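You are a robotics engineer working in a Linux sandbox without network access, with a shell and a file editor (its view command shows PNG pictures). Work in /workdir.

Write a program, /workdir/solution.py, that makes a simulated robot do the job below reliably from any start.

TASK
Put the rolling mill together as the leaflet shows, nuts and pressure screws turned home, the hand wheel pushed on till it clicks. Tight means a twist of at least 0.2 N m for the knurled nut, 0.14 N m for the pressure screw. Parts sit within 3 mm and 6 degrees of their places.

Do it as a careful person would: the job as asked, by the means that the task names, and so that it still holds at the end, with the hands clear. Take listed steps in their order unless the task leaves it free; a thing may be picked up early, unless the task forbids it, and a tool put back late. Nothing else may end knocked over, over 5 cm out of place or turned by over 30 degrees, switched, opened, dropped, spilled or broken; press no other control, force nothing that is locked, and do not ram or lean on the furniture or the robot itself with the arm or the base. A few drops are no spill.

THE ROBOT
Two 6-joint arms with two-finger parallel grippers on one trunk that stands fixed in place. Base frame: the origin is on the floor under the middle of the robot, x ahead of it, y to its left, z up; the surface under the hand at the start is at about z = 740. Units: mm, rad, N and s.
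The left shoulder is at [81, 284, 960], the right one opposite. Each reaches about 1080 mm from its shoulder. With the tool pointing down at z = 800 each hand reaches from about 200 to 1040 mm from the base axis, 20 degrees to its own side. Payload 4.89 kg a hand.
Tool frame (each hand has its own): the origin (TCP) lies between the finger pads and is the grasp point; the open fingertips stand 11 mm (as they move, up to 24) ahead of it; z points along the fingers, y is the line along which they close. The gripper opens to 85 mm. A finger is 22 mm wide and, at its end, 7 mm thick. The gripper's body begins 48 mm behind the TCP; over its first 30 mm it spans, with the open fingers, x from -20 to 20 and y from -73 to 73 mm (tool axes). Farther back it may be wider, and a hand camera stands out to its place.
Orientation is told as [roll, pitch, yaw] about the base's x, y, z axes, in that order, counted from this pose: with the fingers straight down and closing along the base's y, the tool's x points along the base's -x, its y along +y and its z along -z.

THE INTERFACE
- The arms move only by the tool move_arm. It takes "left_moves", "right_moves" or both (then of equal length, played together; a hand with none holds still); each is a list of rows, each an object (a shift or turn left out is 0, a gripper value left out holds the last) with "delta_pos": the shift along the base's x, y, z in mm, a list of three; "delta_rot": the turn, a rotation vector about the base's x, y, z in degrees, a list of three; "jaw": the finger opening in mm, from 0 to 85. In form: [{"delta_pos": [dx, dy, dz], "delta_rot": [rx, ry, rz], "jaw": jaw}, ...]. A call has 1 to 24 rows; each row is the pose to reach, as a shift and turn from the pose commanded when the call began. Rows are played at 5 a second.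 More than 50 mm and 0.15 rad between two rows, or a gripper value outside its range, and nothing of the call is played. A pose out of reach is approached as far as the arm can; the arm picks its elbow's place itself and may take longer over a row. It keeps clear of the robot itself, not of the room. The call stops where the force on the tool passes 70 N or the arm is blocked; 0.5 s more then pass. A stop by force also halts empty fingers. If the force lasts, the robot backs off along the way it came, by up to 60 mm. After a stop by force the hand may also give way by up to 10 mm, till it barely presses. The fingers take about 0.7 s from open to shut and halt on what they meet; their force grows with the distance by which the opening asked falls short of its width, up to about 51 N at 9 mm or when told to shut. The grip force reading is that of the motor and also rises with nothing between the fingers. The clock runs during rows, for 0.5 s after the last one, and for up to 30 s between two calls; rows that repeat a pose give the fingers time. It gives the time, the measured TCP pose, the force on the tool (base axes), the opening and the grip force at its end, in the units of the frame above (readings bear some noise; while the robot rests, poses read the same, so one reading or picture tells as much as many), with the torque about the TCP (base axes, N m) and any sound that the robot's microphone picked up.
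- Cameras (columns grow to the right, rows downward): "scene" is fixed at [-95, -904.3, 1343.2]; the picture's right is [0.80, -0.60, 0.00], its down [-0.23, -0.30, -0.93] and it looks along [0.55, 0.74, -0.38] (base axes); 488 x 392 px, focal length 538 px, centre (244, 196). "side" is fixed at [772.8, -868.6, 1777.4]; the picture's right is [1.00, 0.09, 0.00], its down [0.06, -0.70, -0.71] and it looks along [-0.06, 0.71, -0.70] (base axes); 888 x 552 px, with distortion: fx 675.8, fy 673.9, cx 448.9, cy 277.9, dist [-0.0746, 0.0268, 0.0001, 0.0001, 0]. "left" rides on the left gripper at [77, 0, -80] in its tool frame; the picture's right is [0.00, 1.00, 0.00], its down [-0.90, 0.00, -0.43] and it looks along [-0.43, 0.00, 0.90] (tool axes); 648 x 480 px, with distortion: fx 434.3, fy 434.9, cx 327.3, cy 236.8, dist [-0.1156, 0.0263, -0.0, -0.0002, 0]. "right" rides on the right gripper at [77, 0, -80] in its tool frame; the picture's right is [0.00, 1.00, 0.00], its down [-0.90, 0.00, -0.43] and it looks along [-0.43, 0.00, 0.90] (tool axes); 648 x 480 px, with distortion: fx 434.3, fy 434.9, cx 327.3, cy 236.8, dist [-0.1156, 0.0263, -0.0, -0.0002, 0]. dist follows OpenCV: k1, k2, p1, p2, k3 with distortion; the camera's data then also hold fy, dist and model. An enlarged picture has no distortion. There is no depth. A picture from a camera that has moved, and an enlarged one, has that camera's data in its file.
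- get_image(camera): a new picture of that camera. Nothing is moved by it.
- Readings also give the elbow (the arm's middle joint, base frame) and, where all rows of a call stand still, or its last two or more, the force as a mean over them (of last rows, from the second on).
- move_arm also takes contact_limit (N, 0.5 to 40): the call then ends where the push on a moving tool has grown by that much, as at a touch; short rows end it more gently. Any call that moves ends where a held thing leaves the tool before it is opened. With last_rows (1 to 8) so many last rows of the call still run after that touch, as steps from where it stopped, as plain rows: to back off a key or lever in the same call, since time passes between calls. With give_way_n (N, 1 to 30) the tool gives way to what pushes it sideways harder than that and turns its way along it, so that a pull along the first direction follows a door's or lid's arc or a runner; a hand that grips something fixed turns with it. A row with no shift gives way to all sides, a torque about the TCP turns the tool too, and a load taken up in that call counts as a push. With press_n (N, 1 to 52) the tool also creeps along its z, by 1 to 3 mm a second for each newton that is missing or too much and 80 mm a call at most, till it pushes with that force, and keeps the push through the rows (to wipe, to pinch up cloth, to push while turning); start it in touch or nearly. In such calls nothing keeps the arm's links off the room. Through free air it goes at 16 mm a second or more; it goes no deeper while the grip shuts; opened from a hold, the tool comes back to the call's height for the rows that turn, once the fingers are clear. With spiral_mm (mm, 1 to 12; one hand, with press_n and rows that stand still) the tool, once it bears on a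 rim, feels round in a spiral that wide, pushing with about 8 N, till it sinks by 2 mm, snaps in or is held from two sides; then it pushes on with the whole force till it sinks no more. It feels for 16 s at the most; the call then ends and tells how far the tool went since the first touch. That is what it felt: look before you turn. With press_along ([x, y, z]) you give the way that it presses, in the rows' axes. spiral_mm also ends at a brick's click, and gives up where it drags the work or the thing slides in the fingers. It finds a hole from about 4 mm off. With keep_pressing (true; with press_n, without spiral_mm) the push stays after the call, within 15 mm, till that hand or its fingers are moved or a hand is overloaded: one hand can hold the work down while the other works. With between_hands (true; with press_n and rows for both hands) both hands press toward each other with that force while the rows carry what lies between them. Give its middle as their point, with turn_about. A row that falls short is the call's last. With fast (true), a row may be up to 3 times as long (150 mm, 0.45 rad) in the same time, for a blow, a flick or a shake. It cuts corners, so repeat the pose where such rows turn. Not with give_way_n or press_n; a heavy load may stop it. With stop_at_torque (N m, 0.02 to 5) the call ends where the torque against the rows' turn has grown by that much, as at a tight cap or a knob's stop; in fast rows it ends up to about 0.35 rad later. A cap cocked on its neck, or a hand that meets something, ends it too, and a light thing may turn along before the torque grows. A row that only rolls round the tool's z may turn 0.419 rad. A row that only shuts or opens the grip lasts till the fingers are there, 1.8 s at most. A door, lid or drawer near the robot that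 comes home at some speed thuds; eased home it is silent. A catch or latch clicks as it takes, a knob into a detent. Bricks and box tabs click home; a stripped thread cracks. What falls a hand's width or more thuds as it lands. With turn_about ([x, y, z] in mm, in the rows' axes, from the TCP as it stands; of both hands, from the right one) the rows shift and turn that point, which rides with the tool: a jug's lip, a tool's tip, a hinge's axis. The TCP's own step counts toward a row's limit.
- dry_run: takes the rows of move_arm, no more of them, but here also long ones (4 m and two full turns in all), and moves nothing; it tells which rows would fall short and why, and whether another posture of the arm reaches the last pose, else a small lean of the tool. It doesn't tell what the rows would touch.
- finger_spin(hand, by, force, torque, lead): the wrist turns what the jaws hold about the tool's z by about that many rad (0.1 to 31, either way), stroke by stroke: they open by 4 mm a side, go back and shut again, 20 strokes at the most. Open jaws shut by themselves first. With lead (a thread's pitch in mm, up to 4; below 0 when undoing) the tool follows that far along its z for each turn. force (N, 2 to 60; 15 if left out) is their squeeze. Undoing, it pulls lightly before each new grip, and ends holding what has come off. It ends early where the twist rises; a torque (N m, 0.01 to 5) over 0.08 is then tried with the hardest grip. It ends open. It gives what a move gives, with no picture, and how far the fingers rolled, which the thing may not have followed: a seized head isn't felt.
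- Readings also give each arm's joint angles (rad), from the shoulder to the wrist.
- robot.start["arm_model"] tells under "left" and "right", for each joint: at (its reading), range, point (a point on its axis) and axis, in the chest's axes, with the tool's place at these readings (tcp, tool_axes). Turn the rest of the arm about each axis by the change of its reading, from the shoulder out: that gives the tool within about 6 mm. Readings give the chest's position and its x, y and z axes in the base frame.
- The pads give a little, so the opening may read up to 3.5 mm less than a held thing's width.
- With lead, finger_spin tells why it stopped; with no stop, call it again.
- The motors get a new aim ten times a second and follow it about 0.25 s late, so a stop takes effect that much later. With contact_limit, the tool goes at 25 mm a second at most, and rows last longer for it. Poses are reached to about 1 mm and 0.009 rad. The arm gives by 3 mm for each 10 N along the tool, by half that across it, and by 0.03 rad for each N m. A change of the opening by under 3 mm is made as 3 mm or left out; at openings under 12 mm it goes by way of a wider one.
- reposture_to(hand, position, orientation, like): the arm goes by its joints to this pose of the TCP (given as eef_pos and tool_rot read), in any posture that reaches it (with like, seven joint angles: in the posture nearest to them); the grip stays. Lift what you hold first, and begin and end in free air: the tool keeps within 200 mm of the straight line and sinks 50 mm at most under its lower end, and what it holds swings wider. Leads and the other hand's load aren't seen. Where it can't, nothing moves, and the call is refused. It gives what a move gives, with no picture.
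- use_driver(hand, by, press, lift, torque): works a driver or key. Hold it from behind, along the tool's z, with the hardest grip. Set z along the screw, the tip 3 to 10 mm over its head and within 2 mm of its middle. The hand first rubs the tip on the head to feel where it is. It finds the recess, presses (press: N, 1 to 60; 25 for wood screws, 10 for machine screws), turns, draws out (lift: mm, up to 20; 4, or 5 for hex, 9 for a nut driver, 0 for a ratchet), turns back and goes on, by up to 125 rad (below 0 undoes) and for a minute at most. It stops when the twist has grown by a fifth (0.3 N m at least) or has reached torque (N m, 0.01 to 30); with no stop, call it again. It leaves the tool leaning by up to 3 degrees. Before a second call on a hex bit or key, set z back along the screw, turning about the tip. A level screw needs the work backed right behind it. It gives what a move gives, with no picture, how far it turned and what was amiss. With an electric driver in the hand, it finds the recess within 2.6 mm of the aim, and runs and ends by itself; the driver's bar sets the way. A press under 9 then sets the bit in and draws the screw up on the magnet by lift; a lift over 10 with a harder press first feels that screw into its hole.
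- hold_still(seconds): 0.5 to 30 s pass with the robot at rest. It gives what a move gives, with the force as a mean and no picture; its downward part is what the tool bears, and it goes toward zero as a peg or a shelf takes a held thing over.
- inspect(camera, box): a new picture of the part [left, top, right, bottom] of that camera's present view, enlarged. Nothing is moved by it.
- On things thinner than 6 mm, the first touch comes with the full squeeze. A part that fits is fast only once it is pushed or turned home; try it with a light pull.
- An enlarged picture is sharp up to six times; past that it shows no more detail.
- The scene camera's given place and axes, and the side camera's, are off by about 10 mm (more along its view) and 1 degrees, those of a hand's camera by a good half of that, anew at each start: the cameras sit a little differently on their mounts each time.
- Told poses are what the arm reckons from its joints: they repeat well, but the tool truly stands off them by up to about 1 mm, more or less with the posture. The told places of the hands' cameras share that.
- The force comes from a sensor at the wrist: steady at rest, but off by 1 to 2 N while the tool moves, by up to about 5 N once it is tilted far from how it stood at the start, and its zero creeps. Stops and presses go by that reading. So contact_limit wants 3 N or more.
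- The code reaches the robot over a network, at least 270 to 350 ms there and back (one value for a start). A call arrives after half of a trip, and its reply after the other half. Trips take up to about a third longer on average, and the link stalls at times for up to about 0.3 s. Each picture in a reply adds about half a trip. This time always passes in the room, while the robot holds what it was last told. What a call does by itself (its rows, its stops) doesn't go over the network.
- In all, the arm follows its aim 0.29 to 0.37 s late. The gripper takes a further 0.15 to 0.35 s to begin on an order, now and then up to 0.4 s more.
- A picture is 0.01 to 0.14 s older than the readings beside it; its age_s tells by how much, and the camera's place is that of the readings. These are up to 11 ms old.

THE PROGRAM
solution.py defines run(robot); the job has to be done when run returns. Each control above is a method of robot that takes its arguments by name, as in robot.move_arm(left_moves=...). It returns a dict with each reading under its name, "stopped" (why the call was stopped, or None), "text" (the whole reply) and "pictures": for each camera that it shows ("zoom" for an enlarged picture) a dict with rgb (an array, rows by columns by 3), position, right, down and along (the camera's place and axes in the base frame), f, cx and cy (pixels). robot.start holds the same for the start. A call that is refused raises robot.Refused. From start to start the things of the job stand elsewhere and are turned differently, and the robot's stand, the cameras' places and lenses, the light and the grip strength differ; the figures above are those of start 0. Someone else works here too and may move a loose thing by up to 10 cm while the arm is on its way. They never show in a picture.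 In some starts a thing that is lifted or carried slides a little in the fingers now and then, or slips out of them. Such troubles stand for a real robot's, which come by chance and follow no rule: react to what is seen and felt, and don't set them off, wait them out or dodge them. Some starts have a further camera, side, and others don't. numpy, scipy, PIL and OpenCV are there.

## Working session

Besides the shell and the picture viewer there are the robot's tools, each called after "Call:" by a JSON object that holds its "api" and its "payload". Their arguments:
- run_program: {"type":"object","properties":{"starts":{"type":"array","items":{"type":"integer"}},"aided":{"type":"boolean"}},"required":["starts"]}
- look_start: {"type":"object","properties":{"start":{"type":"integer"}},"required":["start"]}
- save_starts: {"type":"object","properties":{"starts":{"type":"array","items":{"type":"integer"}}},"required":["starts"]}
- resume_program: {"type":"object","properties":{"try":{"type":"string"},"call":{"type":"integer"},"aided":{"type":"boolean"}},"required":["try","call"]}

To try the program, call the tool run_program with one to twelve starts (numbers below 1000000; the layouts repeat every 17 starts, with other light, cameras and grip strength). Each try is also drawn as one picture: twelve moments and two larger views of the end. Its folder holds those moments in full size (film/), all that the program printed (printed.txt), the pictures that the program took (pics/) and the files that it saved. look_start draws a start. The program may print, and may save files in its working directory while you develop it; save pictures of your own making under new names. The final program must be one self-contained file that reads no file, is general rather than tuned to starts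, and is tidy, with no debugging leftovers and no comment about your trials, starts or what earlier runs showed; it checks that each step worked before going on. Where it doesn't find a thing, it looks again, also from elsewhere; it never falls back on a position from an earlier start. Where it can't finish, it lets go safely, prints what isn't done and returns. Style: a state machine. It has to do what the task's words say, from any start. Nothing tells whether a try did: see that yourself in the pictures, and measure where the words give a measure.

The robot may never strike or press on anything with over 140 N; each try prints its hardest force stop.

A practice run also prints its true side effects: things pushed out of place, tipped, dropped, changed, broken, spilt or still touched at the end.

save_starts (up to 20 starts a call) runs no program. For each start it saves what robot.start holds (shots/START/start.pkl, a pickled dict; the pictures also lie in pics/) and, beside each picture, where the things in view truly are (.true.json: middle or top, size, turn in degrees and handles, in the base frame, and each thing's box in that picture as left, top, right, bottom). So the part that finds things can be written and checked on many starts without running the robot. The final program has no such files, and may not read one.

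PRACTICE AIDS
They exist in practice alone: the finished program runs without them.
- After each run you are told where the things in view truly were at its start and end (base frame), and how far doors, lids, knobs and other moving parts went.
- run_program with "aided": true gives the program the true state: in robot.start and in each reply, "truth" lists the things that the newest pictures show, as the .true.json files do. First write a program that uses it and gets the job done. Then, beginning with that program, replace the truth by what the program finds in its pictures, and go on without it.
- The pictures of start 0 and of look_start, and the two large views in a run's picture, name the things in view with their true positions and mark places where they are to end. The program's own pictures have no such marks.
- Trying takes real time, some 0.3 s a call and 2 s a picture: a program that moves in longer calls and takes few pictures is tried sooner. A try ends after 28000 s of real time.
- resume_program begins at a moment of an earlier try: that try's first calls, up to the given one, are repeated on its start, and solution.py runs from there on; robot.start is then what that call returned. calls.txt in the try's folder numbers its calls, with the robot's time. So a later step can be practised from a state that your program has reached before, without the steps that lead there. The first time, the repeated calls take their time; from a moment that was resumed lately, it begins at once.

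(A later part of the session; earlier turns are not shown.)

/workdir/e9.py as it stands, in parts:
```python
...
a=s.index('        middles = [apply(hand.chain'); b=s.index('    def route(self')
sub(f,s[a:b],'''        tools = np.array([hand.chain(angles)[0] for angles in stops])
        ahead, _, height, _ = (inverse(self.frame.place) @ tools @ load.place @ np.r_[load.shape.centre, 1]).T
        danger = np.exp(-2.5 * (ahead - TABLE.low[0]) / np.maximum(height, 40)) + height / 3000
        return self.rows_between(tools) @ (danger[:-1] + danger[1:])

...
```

Call:
{"api": "run_program", "payload": {"starts": [306,307,309,310,312,317,318,319,321,322]}}

```text
start 306: the program ran to its end; ended at 1913 s after 459 calls; force stops 0; side effects: none; picture: runs/037_start306/film.png
truly, at the start (base frame, mm): saddle bearing middle [531.0, 238.0, 750.0], turned -106.0 degrees; saddle bearing middle [516.0, 298.0, 750.0], turned -116.0 degrees; double bearing middle [611.0, 347.0, 760.0], turned -81.0 degrees; double bearing middle [897.0, 327.0, 760.0], turned 12.0 degrees; arch bearing middle [838.0, 159.0, 756.0], turned -93.0 degrees; arch bearing middle [704.0, 203.0, 756.0], turned -90.0 degrees; long roller middle [707.0, -240.0, 768.0], turned 0.0 degrees; short roller middle [793.0, -224.0, 768.0], turned -180.0 degrees; bridge plate middle [685.0, 421.0, 746.0], turned -18.0 degrees; bridge plate middle [516.0, 395.0, 746.0], turned 164.0 degrees; feed table middle [506.0, 141.0, 756.0], turned -46.0 degrees; feed table middle [548.0, -20.0, 756.0], turned 142.0 degrees; gear guard middle [841.0, 441.0, 799.0], turned 134.0 degrees; knurled nut middle [477.0, -107.0, 747.0], turned -65.0 degrees; knurled nut middle [871.0, -28.0, 747.0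], turned -56.0 degrees; knurled nut middle [617.0, 289.0, 747.0], turned 4.0 degrees
truly, at the end (base frame, mm): saddle bearing middle [700.0, -2.0, 792.0], turned -90.0 degrees; saddle bearing middle [700.0, 102.0, 792.0], turned -90.0 degrees; double bearing middle [700.0, 102.0, 822.0], turned -90.0 degrees; double bearing middle [700.0, -2.0, 822.0], turned 90.0 degrees; arch bearing middle [700.0, 102.0, 859.0], turned -90.0 degrees; arch bearing middle [700.0, -2.0, 859.0], turned 90.0 degrees; long roller middle [700.0, 46.0, 802.0], turned 0.0 degrees; short roller middle [700.0, 61.0, 843.0], turned -180.0 degrees; bridge plate middle [700.0, 102.0, 883.0], turned -90.0 degrees; bridge plate middle [701.0, -2.0, 883.0], turned 90.0 degrees; feed table middle [762.0, 50.0, 812.0], turned -90.0 degrees; feed table middle [638.0, 50.0, 812.0], turned 90.0 degrees; gear guard middle [700.0, 135.0, 813.0], turned -90.0 degrees; knurled nut middle [735.0, -2.0, 896.0], turned -27.0 degrees; knurled nut middle [665.0, -2.0, 896.0], turned 139.0 degrees; knurled nut middle [735.0, 102.0, 896.0], turned -9.0 degrees
Setback: the fingers missed the arch bearing
The rolling mill is put together.

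start 307: the program ran to its end; ended at 2487 s after 725 calls; force stops 0; side effects: none; picture: runs/037_start307/film.png
truly, at the start (base frame, mm): saddle bearing middle [679.0, 257.0, 750.0], turned -82.0 degrees; saddle bearing middle [759.0, 402.0, 750.0], turned -95.0 degrees; double bearing middle [692.0, 35.0, 760.0], turned -12.0 degrees; double bearing middle [736.0, 473.0, 760.0], turned -53.0 degrees; arch bearing middle [750.0, 304.0, 756.0], turned -91.0 degrees; arch bearing middle [848.0, 332.0, 756.0], turned -55.0 degrees; long roller middle [857.0, -190.0, 768.0], turned 0.0 degrees; short roller middle [943.0, -174.0, 768.0], turned -180.0 degrees; bridge plate middle [699.0, 137.0, 746.0], turned -9.0 degrees; bridge plate middle [681.0, 567.0, 746.0], turned -7.0 degrees; feed table middle [755.0, -70.0, 756.0], turned -66.0 degrees; feed table middle [738.0, -156.0, 756.0], turned -75.0 degrees; gear guard middle [896.0, 453.0, 799.0], turned 118.0 degrees; knurled nut middle [983.0, 6.0, 747.0], turned -54.0 degrees; knurled nut middle [822.0, -20.0, 747.0], turned 131.0 degrees; knurled nut middle [845.0, 246.0, 747.0], turned -153.0 degrees
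truly, at the end (base frame, mm): saddle bearing middle [850.0, 47.0, 792.0], turned -90.0 degrees; saddle bearing middle [850.0, 152.0, 792.0], turned -90.0 degrees; double bearing middle [850.0, 47.0, 822.0], turned 90.0 degrees; double bearing middle [850.0, 152.0, 822.0], turned -90.0 degrees; arch bearing middle [850.0, 152.0, 859.0], turned -90.0 degrees; arch bearing middle [850.0, 48.0, 859.0], turned -90.0 degrees; long roller middle [851.0, 96.0, 802.0], turned 0.0 degrees; short roller middle [850.0, 111.0, 843.0], turned 0.0 degrees; bridge plate middle [851.0, 152.0, 883.0], turned 90.0 degrees; bridge plate middle [850.0, 48.0, 883.0], turned 90.0 degrees; feed table middle [912.0, 100.0, 812.0], turned -90.0 degrees; feed table middle [788.0, 100.0, 812.0], turned -90.0 degrees; gear guard middle [851.0, 186.0, 813.0], turned -90.0 degrees; knurled nut middle [815.0, 48.0, 896.0], turned -121.0 degrees; knurled nut middle [885.0, 48.0, 896.0], turned 78.0 degrees; knurled nut middle [885.0, 152.0, 896.0], turned 151.0 degrees
The rolling mill is put together.

start 309: the program ran to its end; ended at 2080 s after 489 calls; force stops 0; side effects: none; picture: runs/037_start309/film.png
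truly, at the start (base frame, mm): saddle bearing middle [374.0, 213.0, 750.0], turned -104.0 degrees; saddle bearing middle [383.0, 408.0, 750.0], turned -70.0 degrees; double bearing middle [364.0, 1.0, 760.0], turned 47.0 degrees; double bearing middle [485.0, 283.0, 760.0], turned 87.0 degrees; arch bearing middle [554.0, 287.0, 756.0], turned -103.0 degrees; arch bearing middle [519.0, 399.0, 756.0], turned -99.0 degrees; long roller middle [557.0, -189.0, 768.0], turned 0.0 degrees; short roller middle [643.0, -174.0, 768.0], turned -180.0 degrees; bridge plate middle [627.0, 573.0, 746.0], turned -83.0 degrees; bridge plate middle [472.0, 528.0, 746.0], turned -37.0 degrees; feed table middle [432.0, -115.0, 756.0], turned -163.0 degrees; feed table middle [493.0, -375.0, 756.0], turned 0.0 degrees; gear guard middle [383.0, 337.0, 799.0], turned -176.0 degrees; knurled nut middle [418.0, 132.0, 747.0], turned -77.0 degrees; knurled nut middle [372.0, 109.0, 747.0], turned -110.0 degrees; knurled nut middle [567.0, -57.0, 747.0], turned 176.0 degrees
truly, at the end (base frame, mm): saddle bearing middle [550.0, 152.0, 792.0], turned -90.0 degrees; saddle bearing middle [550.0, 48.0, 792.0], turned -90.0 degrees; double bearing middle [550.0, 48.0, 822.0], turned 90.0 degrees; double bearing middle [550.0, 152.0, 822.0], turned 90.0 degrees; arch bearing middle [550.0, 48.0, 859.0], turned -90.0 degrees; arch bearing middle [550.0, 152.0, 859.0], turned -90.0 degrees; long roller middle [550.0, 97.0, 802.0], turned 0.0 degrees; short roller middle [550.0, 111.0, 843.0], turned -180.0 degrees; bridge plate middle [550.0, 48.0, 883.0], turned -90.0 degrees; bridge plate middle [550.0, 152.0, 883.0], turned -90.0 degrees; feed table middle [612.0, 100.0, 812.0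], turned -90.0 degrees; feed table middle [488.0, 100.0, 812.0], turned 90.0 degrees; gear guard middle [550.0, 186.0, 813.0], turned -89.0 degrees; knurled nut middle [585.0, 48.0, 896.0], turned -104.0 degrees; knurled nut middle [585.0, 152.0, 896.0], turned -89.0 degrees; knurled nut middle [515.0, 152.0, 896.0], turned -171.0 degrees
Setback: the gear guard does not go in
Setback: the gear guard does not go in
Setback: the gear guard does not go in
Setback: the gear guard can't be fitted as it is held
The rolling mill is put together.

start 310: the program ran to its end; ended at 2082 s after 495 calls; force stops 0; side effects: none; picture: runs/037_start310/film.png
truly, at the start (base frame, mm): saddle bearing middle [681.0, 318.0, 750.0], turned -63.0 degrees; saddle bearing middle [551.0, 261.0, 750.0], turned -60.0 degrees; double bearing middle [850.0, 413.0, 760.0], turned 20.0 degrees; double bearing middle [550.0, 430.0, 760.0], turned 93.0 degrees; arch bearing middle [679.0, 203.0, 756.0], turned -111.0 degrees; arch bearing middle [775.0, 312.0, 756.0], turned -80.0 degrees; long roller middle [757.0, -240.0, 768.0], turned 0.0 degrees; short roller middle [843.0, -224.0, 768.0], turned -180.0 degrees; bridge plate middle [733.0, 424.0, 746.0], turned 57.0 degrees; bridge plate middle [575.0, 523.0, 746.0], turned -67.0 degrees; feed table middle [679.0, -215.0, 756.0], turned -93.0 degrees; feed table middle [596.0, 28.0, 756.0], turned -30.0 degrees; gear guard middle [599.0, 101.0, 799.0], turned 94.0 degrees; knurled nut middle [883.0, 82.0, 747.0], turned 89.0 degrees; knurled nut middle [913.0, -131.0, 747.0], turned -151.0 degrees; knurled nut middle [863.0, 182.0, 747.0], turned -7.0 degrees
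truly, at the end (base frame, mm): saddle bearing middle [750.0, 102.0, 792.0], turned -90.0 degrees; saddle bearing middle [750.0, -2.0, 792.0], turned -90.0 degrees; double bearing middle [750.0, 102.0, 822.0], turned 90.0 degrees; double bearing middle [750.0, -2.0, 822.0], turned -90.0 degrees; arch bearing middle [750.0, -2.0, 859.0], turned -90.0 degrees; arch bearing middle [750.0, 102.0, 859.0], turned -90.0 degrees; long roller middle [750.0, 46.0, 802.0], turned 0.0 degrees; short roller middle [750.0, 60.0, 843.0], turned 180.0 degrees; bridge plate middle [750.0, 102.0, 883.0], turned 90.0 degrees; bridge plate middle [750.0, -2.0, 883.0], turned -90.0 degrees; feed table middle [812.0, 50.0, 812.0], turned 90.0 degrees; feed table middle [688.0, 50.0, 812.0], turned -89.0 degrees; gear guard middle [750.0, 135.0, 813.0], turned -90.0 degrees; knurled nut middle [785.0, 102.0, 896.0], turned 63.0 degrees; knurled nut middle [715.0, -2.0, 896.0], turned 179.0 degrees; knurled nut middle [785.0, -2.0, 896.0], turned 11.0 degrees
Setback: the fingers missed the double bearing
The rolling mill is put together.

start 312: the program ran to its end; ended at 1896 s after 439 calls; force stops 0; side effects: none; picture: runs/037_start312/film.png
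truly, at the start (base frame, mm): saddle bearing middle [423.0, 144.0, 750.0], turned -71.0 degrees; saddle bearing middle [442.0, 275.0, 750.0], turned -54.0 degrees; double bearing middle [534.0, 258.0, 760.0], turned 148.0 degrees; double bearing middle [462.0, 427.0, 760.0], turned 146.0 degrees; arch bearing middle [735.0, 133.0, 756.0], turned -74.0 degrees; arch bearing middle [613.0, 203.0, 756.0], turned -84.0 degrees; long roller middle [607.0, -239.0, 768.0], turned 0.0 degrees; short roller middle [693.0, -224.0, 768.0], turned -180.0 degrees; bridge plate middle [712.0, 434.0, 746.0], turned -154.0 degrees; bridge plate middle [601.0, 457.0, 746.0], turned -61.0 degrees; feed table middle [460.0, -121.0, 756.0], turned -89.0 degrees; feed table middle [439.0, -254.0, 756.0], turned 87.0 degrees; gear guard middle [598.0, 331.0, 799.0], turned -76.0 degrees; knurled nut middle [501.0, 41.0, 747.0], turned 97.0 degrees; knurled nut middle [510.0, -244.0, 747.0], turned 58.0 degrees; knurled nut middle [385.0, 212.0, 747.0], turned 131.0 degrees
truly, at the end (base frame, mm): saddle bearing middle [600.0, -2.0, 792.0], turned -91.0 degrees; saddle bearing middle [600.0, 102.0, 792.0], turned -90.0 degrees; double bearing middle [600.0, -2.0, 822.0], turned 90.0 degrees; double bearing middle [600.0, 102.0, 822.0], turned 90.0 degrees; arch bearing middle [600.0, 102.0, 859.0], turned 90.0 degrees; arch bearing middle [600.0, -2.0, 859.0], turned -90.0 degrees; long roller middle [600.0, 46.0, 802.0], turned 0.0 degrees; short roller middle [600.0, 60.0, 843.0], turned 180.0 degrees; bridge plate middle [600.0, 101.0, 883.0], turned -90.0 degrees; bridge plate middle [599.0, -2.0, 883.0], turned -90.0 degrees; feed table middle [662.0, 50.0, 812.0], turned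 -90.0 degrees; feed table middle [538.0, 50.0, 812.0], turned 90.0 degrees; gear guard middle [600.0, 136.0, 813.0], turned -90.0 degrees; knurled nut middle [565.0, -2.0, 896.0], turned 77.0 degrees; knurled nut middle [565.0, 102.0, 896.0], turned 82.0 degrees; knurled nut middle [635.0, 102.0, 896.0], turned 136.0 degrees
Setback: the knurled nut is not seen where it was
The rolling mill is put together.

start 317: the program ran to its end; ended at 1921 s after 452 calls; force stops 0; side effects: none; picture: runs/037_start317/film.png
truly, at the start (base frame, mm): saddle bearing middle [696.0, 192.0, 750.0], turned -75.0 degrees; saddle bearing middle [592.0, 314.0, 750.0], turned -86.0 degrees; double bearing middle [611.0, 48.0, 760.0], turned -148.0 degrees; double bearing middle [730.0, -86.0, 760.0], turned 161.0 degrees; arch bearing middle [816.0, 222.0, 756.0], turned -95.0 degrees; arch bearing middle [837.0, 335.0, 756.0], turned -63.0 degrees; long roller middle [807.0, -239.0, 768.0], turned 0.0 degrees; short roller middle [893.0, -224.0, 768.0], turned -180.0 degrees; bridge plate middle [686.0, 420.0, 746.0], turned -23.0 degrees; bridge plate middle [799.0, 437.0, 746.0], turned 141.0 degrees; feed table middle [722.0, -469.0, 756.0], turned 148.0 degrees; feed table middle [655.0, -153.0, 756.0], turned 72.0 degrees; gear guard middle [729.0, 286.0, 799.0], turned -60.0 degrees; knurled nut middle [607.0, 392.0, 747.0], turned -44.0 degrees; knurled nut middle [644.0, -249.0, 747.0], turned 97.0 degrees; knurled nut middle [926.0, 75.0, 747.0], turned -33.0 degrees
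truly, at the end (base frame, mm): saddle bearing middle [800.0, -2.0, 792.0], turned -90.0 degrees; saddle bearing middle [800.0, 102.0, 792.0], turned -90.0 degrees; double bearing middle [800.0, 102.0, 822.0], turned -90.0 degrees; double bearing middle [800.0, -2.0, 822.0], turned 90.0 degrees; arch bearing middle [800.0, 102.0, 859.0], turned -90.0 degrees; arch bearing middle [800.0, -2.0, 859.0], turned -90.0 degrees; long roller middle [800.0, 47.0, 802.0], turned 0.0 degrees; short roller middle [800.0, 61.0, 843.0], turned 180.0 degrees; bridge plate middle [800.0, 102.0, 883.0], turned -90.0 degrees; bridge plate middle [800.0, -2.0, 883.0], turned 90.0 degrees; feed table middle [738.0, 50.0, 812.0], turned 90.0 degrees; feed table middle [862.0, 50.0, 812.0], turned 90.0 degrees; gear guard middle [800.0, 135.0, 813.0], turned -90.0 degrees; knurled nut middle [765.0, 102.0, 896.0], turned -68.0 degrees; knurled nut middle [835.0, -2.0, 896.0], turned 131.0 degrees; knurled nut middle [765.0, -2.0, 896.0], turned -50.0 degrees
The rolling mill is put together.

start 318: the program ran to its end; ended at 6826 s after 573 calls; force stops 0; side effects: none; picture: runs/037_start318/film.png
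truly, at the start (base frame, mm): saddle bearing middle [425.0, 221.0, 750.0], turned -122.0 degrees; saddle bearing middle [437.0, 316.0, 750.0], turned -65.0 degrees; double bearing middle [750.0, 194.0, 760.0], turned -55.0 degrees; double bearing middle [797.0, 368.0, 760.0], turned -99.0 degrees; arch bearing middle [519.0, 191.0, 756.0], turned -83.0 degrees; arch bearing middle [542.0, 276.0, 756.0], turned -120.0 degrees; long roller middle [607.0, -240.0, 768.0], turned 0.0 degrees; short roller middle [693.0, -224.0, 768.0], turned -180.0 degrees; bridge plate middle [601.0, 500.0, 746.0], turned 170.0 degrees; bridge plate middle [501.0, 411.0, 746.0], turned -112.0 degrees; feed table middle [447.0, -42.0, 756.0], turned 110.0 degrees; feed table middle [436.0, -438.0, 756.0], turned -153.0 degrees; gear guard middle [653.0, 261.0, 799.0], turned -172.0 degrees; knurled nut middle [720.0, 88.0, 747.0], turned 27.0 degrees; knurled nut middle [406.0, 115.0, 747.0], turned -24.0 degrees; knurled nut middle [498.0, -151.0, 747.0], turned 116.0 degrees
truly, at the end (base frame, mm): saddle bearing middle [600.0, -2.0, 792.0], turned -91.0 degrees; saddle bearing middle [600.0, 101.0, 792.0], turned -90.0 degrees; double bearing middle [600.0, -2.0, 822.0], turned -91.0 degrees; double bearing middle [600.0, 102.0, 822.0], turned -90.0 degrees; arch bearing middle [600.0, -2.0, 859.0], turned -91.0 degrees; arch bearing middle [600.0, 102.0, 859.0], turned -90.0 degrees; long roller middle [600.0, 45.0, 802.0], turned 0.0 degrees; short roller middle [600.0, 60.0, 843.0], turned -180.0 degrees; bridge plate middle [600.0, -2.0, 883.0], turned -90.0 degrees; bridge plate middle [600.0, 102.0, 883.0], turned -90.0 degrees; feed table middle [447.0, -42.0, 756.0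], turned 110.0 degrees; feed table middle [436.0, -438.0, 756.0], turned -153.0 degrees; gear guard middle [653.0, 261.0, 799.0], turned -172.0 degrees; knurled nut middle [565.0, 102.0, 896.0], turned 130.0 degrees; knurled nut middle [565.0, -2.0, 896.0], turned 132.0 degrees; knurled nut middle [635.0, 102.0, 896.0], turned 102.0 degrees
Setback: the left arm was stopped on its way: stopped in row 6 (left hand): the held thing left the tool; the commanded pose is now the measured one
Setback: the left arm was stopped on its way: stopped in row 14 (left hand): the held thing left the tool; the commanded pose is now the measured one
Setback: the left arm was stopped on its way: stopped in row 9 (left hand): the held thing left the tool; the commanded pose is now the measured one
Setback: the knurled nut is not seen where it was
Not done: pressure screw, feed table, feed table, gear guard, hand wheel

start 319: the program ran to its end; ended at 1902 s after 433 calls; force stops 0; side effects: none; picture: runs/037_start319/film.png
truly, at the start (base frame, mm): saddle bearing middle [561.0, 260.0, 750.0], turned -62.0 degrees; saddle bearing middle [627.0, 397.0, 750.0], turned -110.0 degrees; double bearing middle [713.0, 434.0, 760.0], turned -8.0 degrees; double bearing middle [819.0, 440.0, 760.0], turned -107.0 degrees; arch bearing middle [875.0, 240.0, 756.0], turned -109.0 degrees; arch bearing middle [735.0, 321.0, 756.0], turned -87.0 degrees; long roller middle [757.0, -190.0, 768.0], turned 0.0 degrees; short roller middle [843.0, -174.0, 768.0], turned -180.0 degrees; bridge plate middle [570.0, 107.0, 746.0], turned -89.0 degrees; bridge plate middle [687.0, 540.0, 746.0], turned -46.0 degrees; feed table middle [591.0, -10.0, 756.0], turned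 -66.0 degrees; feed table middle [631.0, -109.0, 756.0], turned 41.0 degrees; gear guard middle [627.0, 338.0, 799.0], turned 80.0 degrees; knurled nut middle [654.0, 142.0, 747.0], turned 96.0 degrees; knurled nut middle [863.0, -21.0, 747.0], turned 72.0 degrees; knurled nut middle [882.0, 116.0, 747.0], turned 51.0 degrees
truly, at the end (base frame, mm): saddle bearing middle [750.0, 152.0, 792.0], turned -90.0 degrees; saddle bearing middle [750.0, 47.0, 792.0], turned -90.0 degrees; double bearing middle [750.0, 152.0, 822.0], turned -90.0 degrees; double bearing middle [750.0, 48.0, 822.0], turned -90.0 degrees; arch bearing middle [750.0, 152.0, 859.0], turned -90.0 degrees; arch bearing middle [750.0, 48.0, 859.0], turned -90.0 degrees; long roller middle [750.0, 96.0, 802.0], turned 0.0 degrees; short roller middle [750.0, 111.0, 843.0], turned -180.0 degrees; bridge plate middle [750.0, 152.0, 883.0], turned -90.0 degrees; bridge plate middle [750.0, 48.0, 883.0], turned -90.0 degrees; feed table middle [812.0, 100.0, 812.0], turned -90.0 degrees; feed table middle [688.0, 100.0, 812.0], turned 90.0 degrees; gear guard middle [750.0, 185.0, 813.0], turned -90.0 degrees; knurled nut middle [715.0, 48.0, 896.0], turned 79.0 degrees; knurled nut middle [715.0, 152.0, 896.0], turned 41.0 degrees; knurled nut middle [785.0, 152.0, 896.0], turned 25.0 degrees
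The rolling mill is put together.

start 321: the program ran to its end; ended at 1987 s after 453 calls; force stops 0; side effects: none; picture: runs/037_start321/film.png
truly, at the start (base frame, mm): saddle bearing middle [601.0, 249.0, 750.0], turned -86.0 degrees; saddle bearing middle [593.0, 340.0, 750.0], turned -67.0 degrees; double bearing middle [676.0, 422.0, 760.0], turned 75.0 degrees; double bearing middle [589.0, -8.0, 760.0], turned 73.0 degrees; arch bearing middle [772.0, 246.0, 756.0], turned -103.0 degrees; arch bearing middle [743.0, 370.0, 756.0], turned -94.0 degrees; long roller middle [757.0, -190.0, 768.0], turned 0.0 degrees; short roller middle [843.0, -174.0, 768.0], turned -180.0 degrees; bridge plate middle [591.0, 505.0, 746.0], turned -155.0 degrees; bridge plate middle [777.0, 563.0, 746.0], turned -17.0 degrees; feed table middle [574.0, 112.0, 756.0], turned -80.0 degrees; feed table middle [558.0, -134.0, 756.0], turned 9.0 degrees; gear guard middle [935.0, 478.0, 799.0], turned -121.0 degrees; knurled nut middle [822.0, -51.0, 747.0], turned -57.0 degrees; knurled nut middle [670.0, -188.0, 747.0], turned 35.0 degrees; knurled nut middle [746.0, 317.0, 747.0], turned 69.0 degrees
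truly, at the end (base frame, mm): saddle bearing middle [750.0, 47.0, 792.0], turned -90.0 degrees; saddle bearing middle [750.0, 152.0, 792.0], turned -90.0 degrees; double bearing middle [750.0, 152.0, 822.0], turned 90.0 degrees; double bearing middle [750.0, 47.0, 822.0], turned 90.0 degrees; arch bearing middle [750.0, 48.0, 859.0], turned 90.0 degrees; arch bearing middle [750.0, 152.0, 859.0], turned -90.0 degrees; long roller middle [750.0, 96.0, 802.0], turned 0.0 degrees; short roller middle [751.0, 110.0, 843.0], turned -180.0 degrees; bridge plate middle [750.0, 152.0, 883.0], turned -90.0 degrees; bridge plate middle [749.0, 48.0, 883.0], turned -90.0 degrees; feed table middle [812.0, 100.0, 812.0], turned -90.0 degrees; feed table middle [688.0, 100.0, 812.0], turned 89.0 degrees; gear guard middle [750.0, 185.0, 813.0], turned -90.0 degrees; knurled nut middle [715.0, 48.0, 896.0], turned -90.0 degrees; knurled nut middle [785.0, 48.0, 896.0], turned 40.0 degrees; knurled nut middle [785.0, 152.0, 896.0], turned 58.0 degrees
Setback: the arch bearing did not come up
The rolling mill is put together.

start 322: the program ran to its end; ended at 2002 s after 466 calls; force stops 0; side effects: none; picture: runs/037_start322/film.png
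truly, at the start (base frame, mm): saddle bearing middle [598.0, 332.0, 750.0], turned -111.0 degrees; saddle bearing middle [646.0, 458.0, 750.0], turned -85.0 degrees; double bearing middle [938.0, 209.0, 760.0], turned 142.0 degrees; double bearing middle [623.0, 154.0, 760.0], turned -88.0 degrees; arch bearing middle [831.0, 346.0, 756.0], turned -68.0 degrees; arch bearing middle [919.0, 302.0, 756.0], turned -91.0 degrees; long roller middle [807.0, -140.0, 768.0], turned 0.0 degrees; short roller middle [893.0, -124.0, 768.0], turned -180.0 degrees; bridge plate middle [738.0, 375.0, 746.0], turned 104.0 degrees; bridge plate middle [744.0, 535.0, 746.0], turned 133.0 degrees; feed table middle [931.0, 36.0, 756.0], turned -46.0 degrees; feed table middle [614.0, -5.0, 756.0], turned 131.0 degrees; gear guard middle [984.0, 575.0, 799.0], turned 112.0 degrees; knurled nut middle [608.0, 533.0, 747.0], turned 169.0 degrees; knurled nut middle [696.0, -78.0, 747.0], turned 63.0 degrees; knurled nut middle [738.0, 307.0, 747.0], turned -71.0 degrees
truly, at the end (base frame, mm): saddle bearing middle [800.0, 98.0, 792.0], turned -90.0 degrees; saddle bearing middle [800.0, 202.0, 792.0], turned -90.0 degrees; double bearing middle [800.0, 98.0, 822.0], turned 90.0 degrees; double bearing middle [800.0, 202.0, 822.0], turned -90.0 degrees; arch bearing middle [800.0, 202.0, 859.0], turned -90.0 degrees; arch bearing middle [800.0, 97.0, 859.0], turned -90.0 degrees; long roller middle [800.0, 146.0, 802.0], turned 180.0 degrees; short roller middle [801.0, 161.0, 843.0], turned 0.0 degrees; bridge plate middle [800.0, 98.0, 883.0], turned 90.0 degrees; bridge plate middle [800.0, 201.0, 883.0], turned 90.0 degrees; feed table middle [738.0, 149.0, 812.0], turned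 -90.0 degrees; feed table middle [862.0, 150.0, 812.0], turned 90.0 degrees; gear guard middle [800.0, 235.0, 813.0], turned -90.0 degrees; knurled nut middle [765.0, 98.0, 896.0], turned 136.0 degrees; knurled nut middle [765.0, 202.0, 896.0], turned 75.0 degrees; knurled nut middle [835.0, 202.0, 896.0], turned -82.0 degrees
Setback: the fingers missed the arch bearing
The rolling mill is put together.
```

View /workdir/runs/037_start318/film.png

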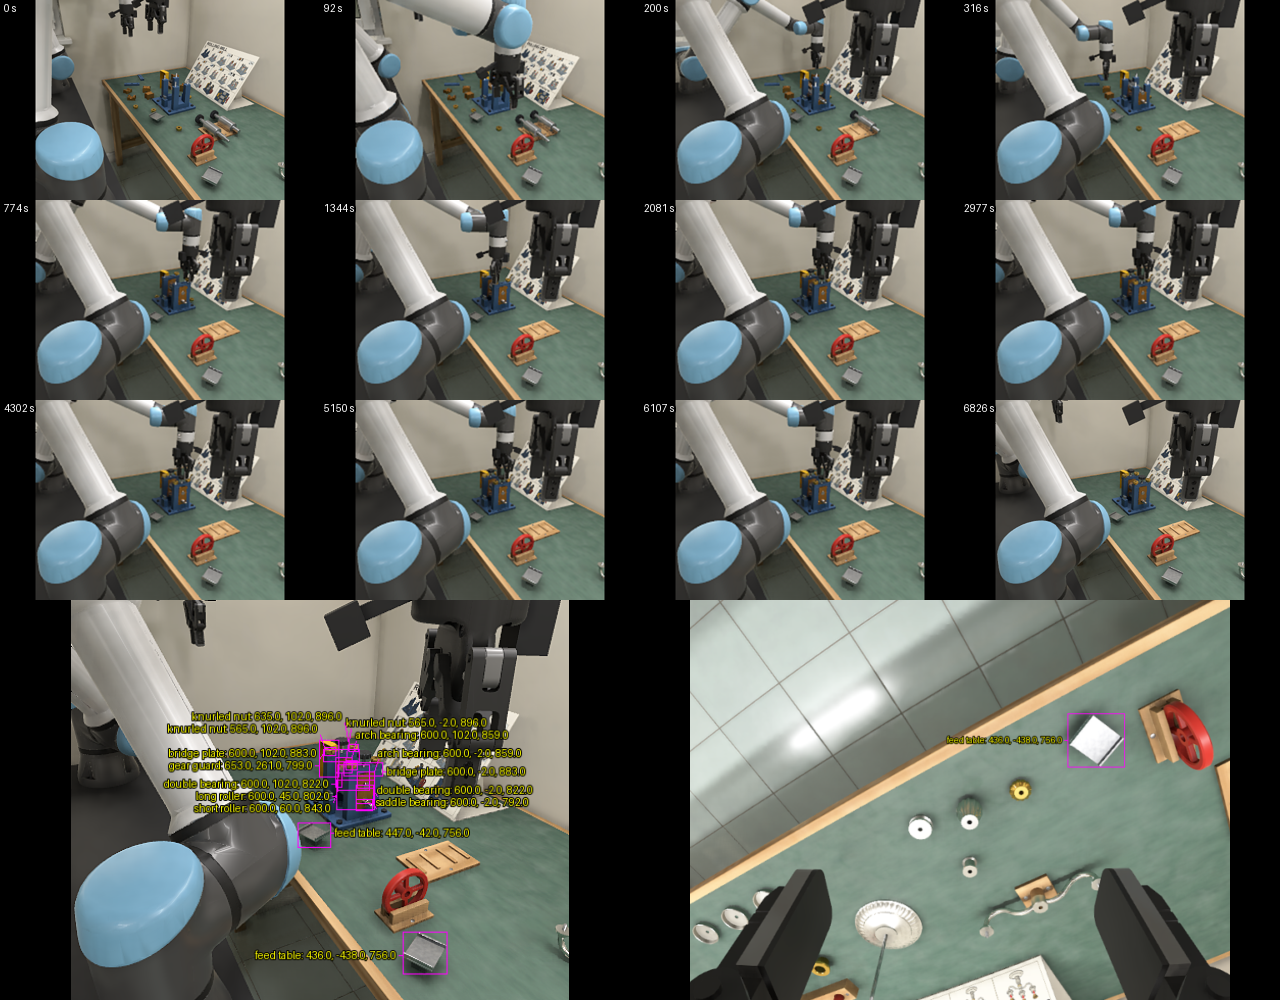

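```bash
cd /workdir; ls runs/037_start318 runs/037_start318/film; ls runs/037_start318/pics | wc -l; cat runs/037_start318/printed.txt; sed -n 330,420p runs/037_start318/calls.txt | cut -c1-170
```

```text
runs/037_start318:
calls.txt
film
film.png
pics
printed.txt
solution.py

runs/037_start318/film:
00_0s.png
01_92s.png
02_200s.png
03_316s.png
04_774s.png
05_1344s.png
06_2081s.png
07_2977s.png
08_4302s.png
09_5150s.png
10_6107s.png
11_6826s.png
320
Setback: the left arm was stopped on its way: stopped in row 6 (left hand): the held thing left the tool; the commanded pose is now the measured one
Setback: the left arm was stopped on its way: stopped in row 14 (left hand): the held thing left the tool; the commanded pose is now the measured one
Setback: the left arm was stopped on its way: stopped in row 9 (left hand): the held thing left the tool; the commanded pose is now the measured one
Setback: the knurled nut is not seen where it was
Not done: pressure screw, feed table, feed table, gear guard, hand wheel
330 1349.7 s get_image
331 1353.4 s move_arm
332 1353.7 s get_image
333 1357.4 s move_arm
334 1358.9 s move_arm
335 1359.2 s get_image
336 1361.0 s move_arm
337 1366.0 s move_arm
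338 1366.3 s get_image
339 1368.6 s move_arm
340 1369.0 s get_image
341 1370.5 s move_arm
342 1370.8 s get_image
343 1372.3 s move_arm
344 1372.7 s get_image
345 1374.8 s move_arm
346 1376.3 s move_arm
347 1377.6 s move_arm
348 1380.7 s move_arm
349 1381.0 s get_image
350 1384.4 s move_arm
351 1384.8 s get_image
352 1389.5 s move_arm
353 1389.9 s get_image
354 1394.2 s move_arm
355 1394.5 s get_image
356 1396.9 s move_arm
357 1464.9 s finger_spin
358 1533.8 s finger_spin
359 1571.5 s finger_spin
360 1573.0 s move_arm
361 1574.4 s move_arm
362 1577.1 s move_arm
363 1577.4 s get_image
364 1580.5 s move_arm
365 1580.9 s get_image
366 1584.5 s move_arm
367 1586.9 s move_arm
368 1587.2 s get_image
369 1588.9 s move_arm
370 1594.1 s move_arm
371 1594.5 s get_image
372 1596.7 s move_arm
373 1597.0 s get_image
374 1598.4 s move_arm
375 1598.8 s get_image
376 1600.8 s move_arm
377 1668.1 s finger_spin
378 1733.5 s finger_spin
379 1799.4 s finger_spin
380 1865.1 s finger_spin
381 1931.1 s finger_spin
382 1932.7 s move_arm
383 1934.0 s move_arm
384 1940.5 s move_arm
385 1941.6 s move_arm
386 1942.0 s get_image
387 1944.8 s move_arm
388 1945.2 s get_image
389 1948.1 s move_arm
390 2015.5 s finger_spin
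391 2080.7 s finger_spin
392 2146.0 s finger_spin
393 2212.9 s finger_spin
394 2277.8 s finger_spin
395 2279.4 s move_arm
396 2280.7 s move_arm
397 2287.4 s move_arm
398 2288.6 s move_arm
399 2288.9 s get_image
400 2291.6 s move_arm
401 2291.9 s get_image
402 2294.7 s move_arm
403 2362.7 s finger_spin
404 2429.6 s finger_spin
405 2495.9 s finger_spin
406 2561.2 s finger_spin
407 2627.4 s finger_spin
408 2628.9 s move_arm
409 2630.3 s move_arm
410 2636.2 s move_arm
411 2637.3 s move_arm
412 2637.7 s get_image
413 2640.4 s move_arm
414 2640.7 s get_image
415 2643.5 s move_arm
416 2712.1 s finger_spin
417 2777.7 s finger_spin
418 2844.5 s finger_spin
419 2910.7 s finger_spin
420 2976.9 s finger_spin
```

```bash
cd /workdir && ls runs/037_start318/pics | grep png | tail -62 | tr '\n' ' '; cat sheet.py | head -40
```

```text
323_left.png 333_left.png 336_left.png 339_left.png 343_left.png 349_left.png 352_left.png 354_left.png 357_left.png 361_left.png 363_left.png 366_left.png 368_left.png 370_left.png 372_left.png 382_left.png 384_left.png 387_left.png 390_left.png 392_left.png 394_left.png 396_left.png 401_left.png 403_left.png 405_left.png 407_left.png 417_left.png 419_left.png 422_left.png 425_left.png 427_left.png 429_left.png 443_left.png 445_left.png 458_left.png 460_left.png 474_left.png 476_left.png 489_left.png 491_left.png 503_left.png 505_left.png 518_left.png 520_left.png 533_left.png 535_left.png 547_left.png 549_left.png 561_left.png 563_left.png 575_left.png 577_left.png 590_left.png 592_left.png 604_left.png 606_left.png 618_left.png 620_left.png 632_left.png 634_left.png 646_left.png 648_left.png # sheet.py RUN first last : contact sheet
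from dev import *
run=glob.glob('runs/'+sys.argv[1])[0]; ims=[]
for n in range(int(sys.argv[2]),int(sys.argv[3])+1):
    im=cv2.resize(PP(f'{run}/p{n:03d}.pkl').rgb[...,::-1],(260,192),interpolation=cv2.INTER_AREA); im=np.ascontiguousarray(im); cv2.putText(im,str(n),(4,16),0,.6,(0,255,255),2); ims.append(im)
mont(ims,5,'view/a.png',1)
```

```bash
cd /workdir && cat src/d_arm.py src/h_crew.py
```

```text
# ---------------------------------------------------------------- the arms

TOLD_MOUNT = pose(77, 0, -80, roll=-25.5, yaw=90)
# How far the tool may rest from its aim, in mm and degrees.
PLAY = np.array([0.8, 0.8, 0.8, 0.4, 0.4, 0.4])
# How far the arm gives under a push, in mm for each newton.
GIVE = 0.36


class Trouble(Exception):
    """A step did not go as it should."""


def rigid(position, x_axis, y_axis, z_axis):
    left, _, right = np.linalg.svd(np.c_[x_axis, y_axis, z_axis])
    result = np.eye(4)
    result[:3, :3], result[:3, 3] = left @ right, position
    return result


def camera_pose(data):
    return rigid(data["position"], data["right"], data["down"], data["along"])


def cross(a, b):
    return np.array([a[1] * b[2] - a[2] * b[1], a[2] * b[0] - a[0] * b[2], a[0] * b[1] - a[1] * b[0]])


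class Arm:
    """Kinematics of one arm, in the posture with the elbow up."""

    UPPER, FORE, ASIDE, WRIST, TOOL = 425.0, 392.0, 134.0, 100.0, 242.0
    STRETCH = 812.0
    # Stretches of the row of balls that `bulk` gives.
    MOVING, FROM_ELBOW, FOREARM, WRIST_END = slice(8, -2), slice(24, -2), slice(24, 40), slice(30, -2)

    def __init__(self, side, start):
        model = start["arm_model"][side]
        self.side, self.sign = side, 1 if side == "left" else -1
        self.base = np.add(start["chest position"], model["point"][0])
        self.limits = np.delete(np.array(model["range"], float), 2, 0) + (0.06, -0.06)
        self.limits[4] = 0.5, np.pi - 0.5
        self.parking = pose(330, 400, 1150, pitch=180) if side == "left" else pose(290, -560, 1150, pitch=180, yaw=-30)

    def joints(self, tool):
        """The joint angles for a pose of the tool, or None where it is out of reach."""
        forward = tool[:3, 2]
        wrist = tool[:3, 3] - self.TOOL * forward - self.base
        radius = np.hypot(wrist[0], wrist[1])
        if radius < 1.3 * self.ASIDE:
            return None
        swing = np.arctan2(wrist[1], wrist[0]) + self.sign * np.arcsin(self.ASIDE / radius)
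        out, left = np.array([np.cos(swing), np.sin(swing), 0]), np.array([-np.sin(swing), np.cos(swing), 0])
        link = unit(cross(forward, left))
        far, high = (wrist - self.WRIST * link) @ out, wrist[2] - self.WRIST * link[2]
        span = np.hypot(far, high)
        if not 120 < span < self.STRETCH:
            return None
        elbow = np.arccos((span ** 2 - self.UPPER ** 2 - self.FORE ** 2) / (2 * self.UPPER * self.FORE))
        lift = np.arctan2(far, high) - np.arctan2(self.FORE * np.sin(elbow), self.UPPER + self.FORE * np.cos(elbow))
        angles = np.array([-self.sign * swing, lift, elbow, lift + elbow + np.arctan2(link[2], link @ out),
                           np.arccos(np.clip(-self.sign * forward @ left, -1, 1)),
                           -self.sign * np.arctan2(-tool[:3, 0] @ cross(forward, link), -tool[:3, 0] @ link)])
        return angles if ((angles > self.limits[:, 0]) & (angles < self.limits[:, 1])).all() else None

    def chain(self, angles):
        """The tool's pose for joint angles, and the links as rods (start, end, radius)."""
        swing, lift, elbow, nod, lean, roll = angles * (-self.sign, 1, 1, 1, 1, -self.sign)
        out, left = np.array([np.cos(swing), np.sin(swing), 0]), np.array([-np.sin(swing), np.cos(swing), 0])
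        inward = -self.sign * left
        middle = self.base + self.UPPER * (np.sin(lift) * out + np.cos(lift) * Z)
        end = middle + self.FORE * (np.sin(lift + elbow) * out + np.cos(lift + elbow) * Z)
        link = np.cos(nod - lift - elbow) * out + np.sin(nod - lift - elbow) * Z
        corner = end + self.ASIDE * inward
        wrist = corner + self.WRIST * link
        forward = np.cos(lean) * inward + np.sin(lean) * cross(left, link)
        x_axis = -np.cos(roll) * link - np.sin(roll) * cross(forward, link)
        tool = np.eye(4)
        tool[:3] = np.array([x_axis, cross(forward, x_axis), forward, wrist + self.TOOL * forward]).T
        return tool, [(self.base - 160 * Z, self.base, 75), (self.base + 138 * inward, middle + 138 * inward, 55),
                      (middle + 20 * inward, middle + 150 * inward, 56), (middle + 7 * inward, end + 7 * inward, 42),
                      (end - 16 * inward, corner, 42), (corner - 20 * link, wrist, 42),
                      (wrist - 20 * forward, wrist + 85 * forward, 42)]

    @functools.lru_cache(8)
    def bulk(self, angles):
        """Centres and radii of balls that fill the links; the last two enclose the gripper."""
        tool, rods = self.chain(np.array(angles))
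        shares = np.linspace(0, 1, 8)[:, None]
        centres = [start + shares * (end - start) for start, end, _ in rods] + [apply(tool, [-90 * Z, 0 * Z])]
        return np.vstack(centres), np.r_[np.repeat([radius for *_, radius in rods], len(shares)), 100.0, 100.0]


class Hand(Arm):
    """One arm with its gripper and camera. `aim` is the pose last commanded, `tool` the one last read.

    The tool's readings and the camera's told places differ by a steady `bias`; poses are kept in the camera's terms.
    """

    def __init__(self, robot, side):
        super().__init__(side, robot.start)
        self.robot = robot
        self.bias, self.looks, self.clicked, self.blocked = np.zeros(3), 0, False, []
        self.read(robot.start)
        self.aim = self.tool
        self.mount = TOLD_MOUNT

    def read(self, reply):
        def reading(name):
            return reply[f"{self.side}_{name}"]

        self.tool = pose(*(self.bias + reading("eef_pos")), *np.degrees(reading("tool_rot"))) @ pose(pitch=180)
        self.angles = np.delete(np.array(reading("joint angles"), float), 2)
        self.opening, self.squeeze = reading("grip_width"), reading("gripper_force")
        self.clicked |= bool(re.search(r"heard:.*(snap|click)", reply["text"]))
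        return reply

    def follow(self, poses, jaw=None, **options):
        """Move through the poses. Returns why the move was stopped, or None."""
        for first in range(0, len(poses), 24):
            steps = [difference(self.aim, target) for target in poses[first:first + 24]]
            rows = [{"delta_pos": step[:3].tolist(), "delta_rot": step[3:].tolist()} for step in steps]
            if jaw is not None:
                rows[0]["jaw"] = float(np.clip(jaw, 0, 85))
            stop = self.read(self.robot.move_arm(**{f"{self.side}_moves": rows}, **options))["stopped"]
            if stop and "blocked" in stop:
                self.blocked.append(self.angles)
            if stop or "press_n" in options:
                self.aim = self.tool
                return stop
            self.aim = moved(self.aim, steps[-1])
        error = difference(self.aim, self.tool)
        short = np.linalg.norm(error[:3]) > 8
        if short and (angles := self.joints(self.aim)) is not None:
            self.blocked.append(angles)
        self.aim = moved(self.aim, error - 0.75 * np.clip(error, -PLAY, PLAY))
        return "the tool fell short of its aim" if short else None

    def glide(self, target, stride=25.0, **options):
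        """Move in a straight line."""
        step = difference(self.aim, target)
        count = int(max(np.linalg.norm(step[:3]) / stride, np.linalg.norm(step[3:]) / 6)) + 1
        return self.follow([moved(self.aim, step * (k + 1) / count) for k in range(count)], **options)

    def set_jaw(self, opening):
        self.follow([self.aim], jaw=opening)

    def press(self, way, forces, **options):
        """Push with one force after the other till something has clicked, then ease off."""
        for force in forces:
            self.follow([self.aim] * 8, press_n=force, press_along=way.tolist(), **options)
            if self.clicked:
                break
        self.glide(shifted(self.aim, -GIVE * force * way), 5)

    def spin(self, angle, thread):
        """Turn a part along its thread, stroke by stroke. Returns whether the twist rose to the thread's torque."""
        reply = self.read(self.robot.finger_spin(hand=self.side, by=angle, force=20, torque=thread.torque,
                                                 lead=float(np.copysign(thread.lead, angle))))
        self.aim = self.tool
        return "rose to the torque" in reply["text"]

    def picture(self, data):
        tool = camera_pose(data) @ inverse(TOLD_MOUNT)
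        return Picture(data, tool, self.mount, [(hand_shape(round(max(self.opening, 0)), False), tool)])

    def look(self):
        picture = self.picture(self.robot.get_image(camera=self.side)["pictures"][self.side])
        self.looks += 1
        change = (picture.tool - self.tool)[:3, 3] / self.looks
        self.bias, self.tool, self.aim = self.bias + change, shifted(self.tool, change), shifted(self.aim, change)
        return picture


# ---------------------------------------------------------------- moving about and looking

# Spots, in the frame's coordinates, round which the cameras see all of the bench.
SURVEY = [(-120, 420, 0), (130, 420, 0), (130, 200, 0), (-130, 200, 0),
          (-130, -40, 0), (130, -40, 0), (130, -350, 0), (-120, -350, 0)]
# A part that is seen so near to its seat, in mm, is home.
HOME = 2.2


class Hold:
    """A part in the fingers, as the hand's camera sees it. `place` is in the tool's frame."""

    SLIDE = (3, 0.5, 3, 1, 5, 2)

    def __init__(self, hand, bench, shape, places):
        """Begin with a part that is gripped but still rests, near one of some places."""
        self.hand, self.bench, self.shape, self.width = hand, bench, shape, hand.opening
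        picture = hand.look()
        place, support = max((settle(picture, shape, place, blockers=bench.solids()) for place in places),
                             key=lambda pair: pair[1])
        self.place, self.misfit = inverse(picture.tool) @ places[0], np.eye(4)
        if support > 0.35:
            self.place = inverse(picture.tool) @ place
            self.misfit = inverse(self.place) @ self.fit(picture, self.place)[0]
        note("held", support, difference(places[0], place), difference(self.place, self.place @ self.misfit))

    @property
    def lasts(self):
        return abs(self.hand.opening - self.width) < 4

    def in_view(self, picture):
        """Whether the things round it leave enough of the part to be seen."""
        seen = inverse(picture.mount) @ self.place
        shown, whole = (len(picture.outline(self.shape, seen, blockers)[0]) for blockers in (self.bench.solids(), ()))
        return shown > 0.4 * whole

    def fit(self, picture, place):
        found, support = settle(picture, self.shape, picture.tool @ place, self.SLIDE, (3, 2, 1.2, 0.7, 0.5),
                                self.bench.solids(), picture.tool)
        return inverse(picture.tool) @ found, support

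    def follow(self, picture):
        """Note how the part has slid. Returns how much, in mm or degrees."""
        if not self.in_view(picture):
            return 0.0
        expected = self.place @ self.misfit
        seen, support = self.fit(picture, expected)
        shifts = grid(picture.tool[:3, 0], picture.tool[:3, 2], 14, 1)
        pad = fingertip(self.width) - 8
        swung = [picture.tool @ pose(z=pad, pitch=angle) @ pose(z=-pad) @ expected for angle in range(-24, 25, 6)]
        rough = sorted((best_shift(picture, self.shape, place, shifts, blockers=()) for place in swung),
                       key=lambda pair: -pair[0])
        for _, place in rough[:3]:
            other, other_support = self.fit(picture, inverse(picture.tool) @ place)
            if other_support > support + 0.06:
                seen, support = other, other_support
        change = difference(expected, seen)
        slide = max(np.linalg.norm(change[:3]), 0.6 * np.linalg.norm(change[3:]))
        note("hold", support, change)
        if support < 0.35 or slide < 0.7:
            return 0.0
        self.place = seen @ inverse(self.misfit)
        return slide


class Crew:
    """Both arms as they move over the bench and keep its map up to date."""

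    def __init__(self, hands, bench):
        self.hands, self.bench = hands, bench

    def drive(self, hand, target, jaw=None, load=None):
        """Take a clear way to a pose. Returns whether there was one."""
        cramped = jaw is not None and jaw > hand.opening + 3 and self.bench.room(hand, hand.angles, jaw) < 8
        path = self.bench.route(hand, target, hand.opening if cramped else max(jaw or 0, hand.opening), load)
        if path is None:
            return False
        stop = hand.follow(path, jaw=None if cramped else jaw)
        if stop:
            raise Trouble(f"the {hand.side} arm was stopped on its way: {stop}")
        if cramped:
            hand.set_jaw(jaw)
        return True

    def park(self, hand):
        if np.linalg.norm(difference(hand.tool, hand.parking)) > 10 and not self.drive(hand, hand.parking):
            raise Trouble(f"the {hand.side} arm has no clear way back")

    def travel(self, hand, target, jaw=None, load=None):
        self.park(self.bench.other(hand))
        if not self.drive(hand, target, jaw, load):
            raise Trouble(f"the {hand.side} arm has no clear way")

    def view(self, hand, point, distance, elevation, bearing_angle, jaw=85, but=()):
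        """A picture of a point from about the wished direction, or None."""
        self.park(self.bench.other(hand))
        for tool in itertools.islice(self.bench.viewpoints(hand, point, distance, elevation, bearing_angle, but), 8):
            if self.drive(hand, tool, jaw):
                return hand.look()
        return None

    def nearer_first(self, point):
        return sorted(self.hands, key=lambda hand: np.linalg.norm(point - hand.base - hand.sign * 60 * Y))

    def glance(self, point, distance, elevation=64, bearing_angle=0, but=()):
        """A picture of a point from either hand, or None."""
        for hand in self.nearer_first(point):
            if picture := self.view(hand, point, distance, elevation, bearing_angle, but=but):
                return picture
        return None

    def examine(self, kind, place, hand):
        """Pictures of a thing, first from where most of it shows, with a given hand if that can be done."""
        centre, shape, solids = apply(place, kind.shape.centre), kind.shape, self.bench.solids()

        def shown(direction):
            eye = apply(pose(*centre, yaw=direction[1]) @ pose(pitch=90 + direction[0]), -250 * Z)
            points = apply(place, shape.points[shape.visible(apply(inverse(place), eye))])
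            hidden = [other.hides(apply(inverse(at), points), apply(inverse(at), eye)) for other, at in solids]
            return 1 - np.any(hidden, 0).mean() - abs(direction[1]) / 900

        directions = sorted(itertools.product((56, 44), range(-100, 101, 25)), key=shown, reverse=True)
        while directions:
            best = directions[0]
            directions = [direction for direction in directions if abs(direction[1] - best[1]) > 40]
            picture = (self.view(hand, centre, 230, *best, but=self.bench.things)
                       or self.glance(centre, 260, *best, self.bench.things))
            if picture:
                yield picture

    def place_leaflet(self):
        """The leaflet stands loose behind the frame, where the hands have to keep clear of it."""
        frame, level = self.bench.frame, self.bench.level
        places = [frame.place @ pose(x=190, yaw=yaw) for yaw in np.arange(-21, 22, 1.5)]
        for elevation, bearing_angle in ((56, 0), (44, -30), (44, 30)):
            picture = self.glance(apply(frame.place, (200, 0, 60)), 540, elevation, bearing_angle, self.bench.things)
            seen = picture and find_large(Sighting(picture, level, [frame]), LEAFLET, places, grid(X, Y, 240, 4))
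            if seen and seen.score > 0.4:
                note("leaflet", (inverse(frame.place) @ seen.place)[:3, 3], heading(seen.place), seen.score)
                self.bench.leaflet.place = pose(*seen.place[:2, 3], level, yaw=heading(seen.place))
                return

    def frame_in(self, picture, part):
        """The frame's place as one picture shows it, which is free of the arm's own small errors there."""
        frame = self.bench.frame
        blockers = [*self.bench.solids([frame]), part]
        place, support = settle(picture, FRAME.shape, frame.place, FRAME_PLAY, (2.5, 1.5, 1, 0.7), blockers)
        return place if support > 0.3 else frame.place

    def find_in_seat(self, step, hand):
        """How far short of its seat a part that is not on the map stands, or None where it is not seen there."""
        kind, best = step.kind, (0.0, None)
        spread = np.r_[0.4 + 3 * np.abs(step.way), 1, 1, 8 if step.thread else 1]
        for picture in itertools.islice(self.examine(kind, self.bench.frame.place @ step.seat, hand), 3):
            frame = self.frame_in(picture, (kind.shape, self.bench.frame.place @ step.seat))
            sighting, seat, way = self.sighting(picture), frame @ step.seat, frame[:3, :3] @ step.way
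            for back in np.arange(0, step.rim + 1, 4):
                for yaw in (0, 12, 24) if kind is SCREW else (0,):
                    seen = sighting.judge(kind, shifted(seat, -back * way) @ pose(yaw=yaw), spread)
                    best = max(best, (seen.score, difference(seen.place, seat)[:3] @ way), key=lambda pair: pair[0])
                if best[0] > 0.65 and abs(best[1]) < HOME:
                    break
            note("seat", *best)
            if best[0] > 0.45 and abs(best[1]) < HOME:
                break
        return best[1] if best[0] > 0.36 else None

    def sighting(self, picture):
        top = picture.silhouette(GREEN_TOP, self.bench.frame.place)
        return Sighting(picture, self.bench.level, self.bench.things, ~top)

    def refresh(self, picture, kinds, upright=True):
        """Drop what a picture shows to be gone and add what is new. Returns the spots that stay unexplained."""
        sighting = self.sighting(picture)
        for thing in [thing for thing in self.bench.things if thing.loose]:
            shown, match = sighting.colour_match(thing.kind, thing.place, thing)
            if shown < 0.6:
                continue
            seen = sighting.reconsider(thing, sighting.judge(thing.kind, thing.place, but=thing), kinds, upright)
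            if seen.score > seen.kind.sure and (seen.score > thing.score - 0.1 or thing.kind.hollow):
                thing.kind, thing.place, thing.score = seen.kind, seen.place, seen.score
                sighting.account_for(thing)
            elif seen.score < 0.3 and match < 0.55:
                self.bench.things.remove(thing)
                del sighting.masks[thing]
        found, spots = sighting.discover(kinds, upright)
        self.bench.things += found
        return spots
```

```bash
cd /workdir && cat > view/_m.py <<'E'
import sys,cv2,numpy as np
d=sys.argv[1]; ns=sys.argv[2].split(','); cols=int(sys.argv[3]) if len(sys.argv)>3 else 3
import glob
ims=[]
for n in ns:
    f=glob.glob(f'{d}/pics/{int(n):03d}_*.png')[0]
    im=cv2.imread(f); im=cv2.resize(im,(520,385),interpolation=cv2.INTER_AREA); cv2.putText(im,n,(4,20),0,.7,(0,255,255),2); ims.append(im)
while len(ims)%cols: ims.append(np.zeros_like(ims[0]))
cv2.imwrite('view/a.png',np.vstack([np.hstack(ims[i:i+cols]) for i in range(0,len(ims),cols)]))
E
python3 view/_m.py runs/037_start318 403,405,407,417,419,422,425,427,429 3; cp view/a.png view/b.png; python3 view/_m.py runs/037_start318 443,445,458,460,646,648 3
```

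```text
(no output)
```

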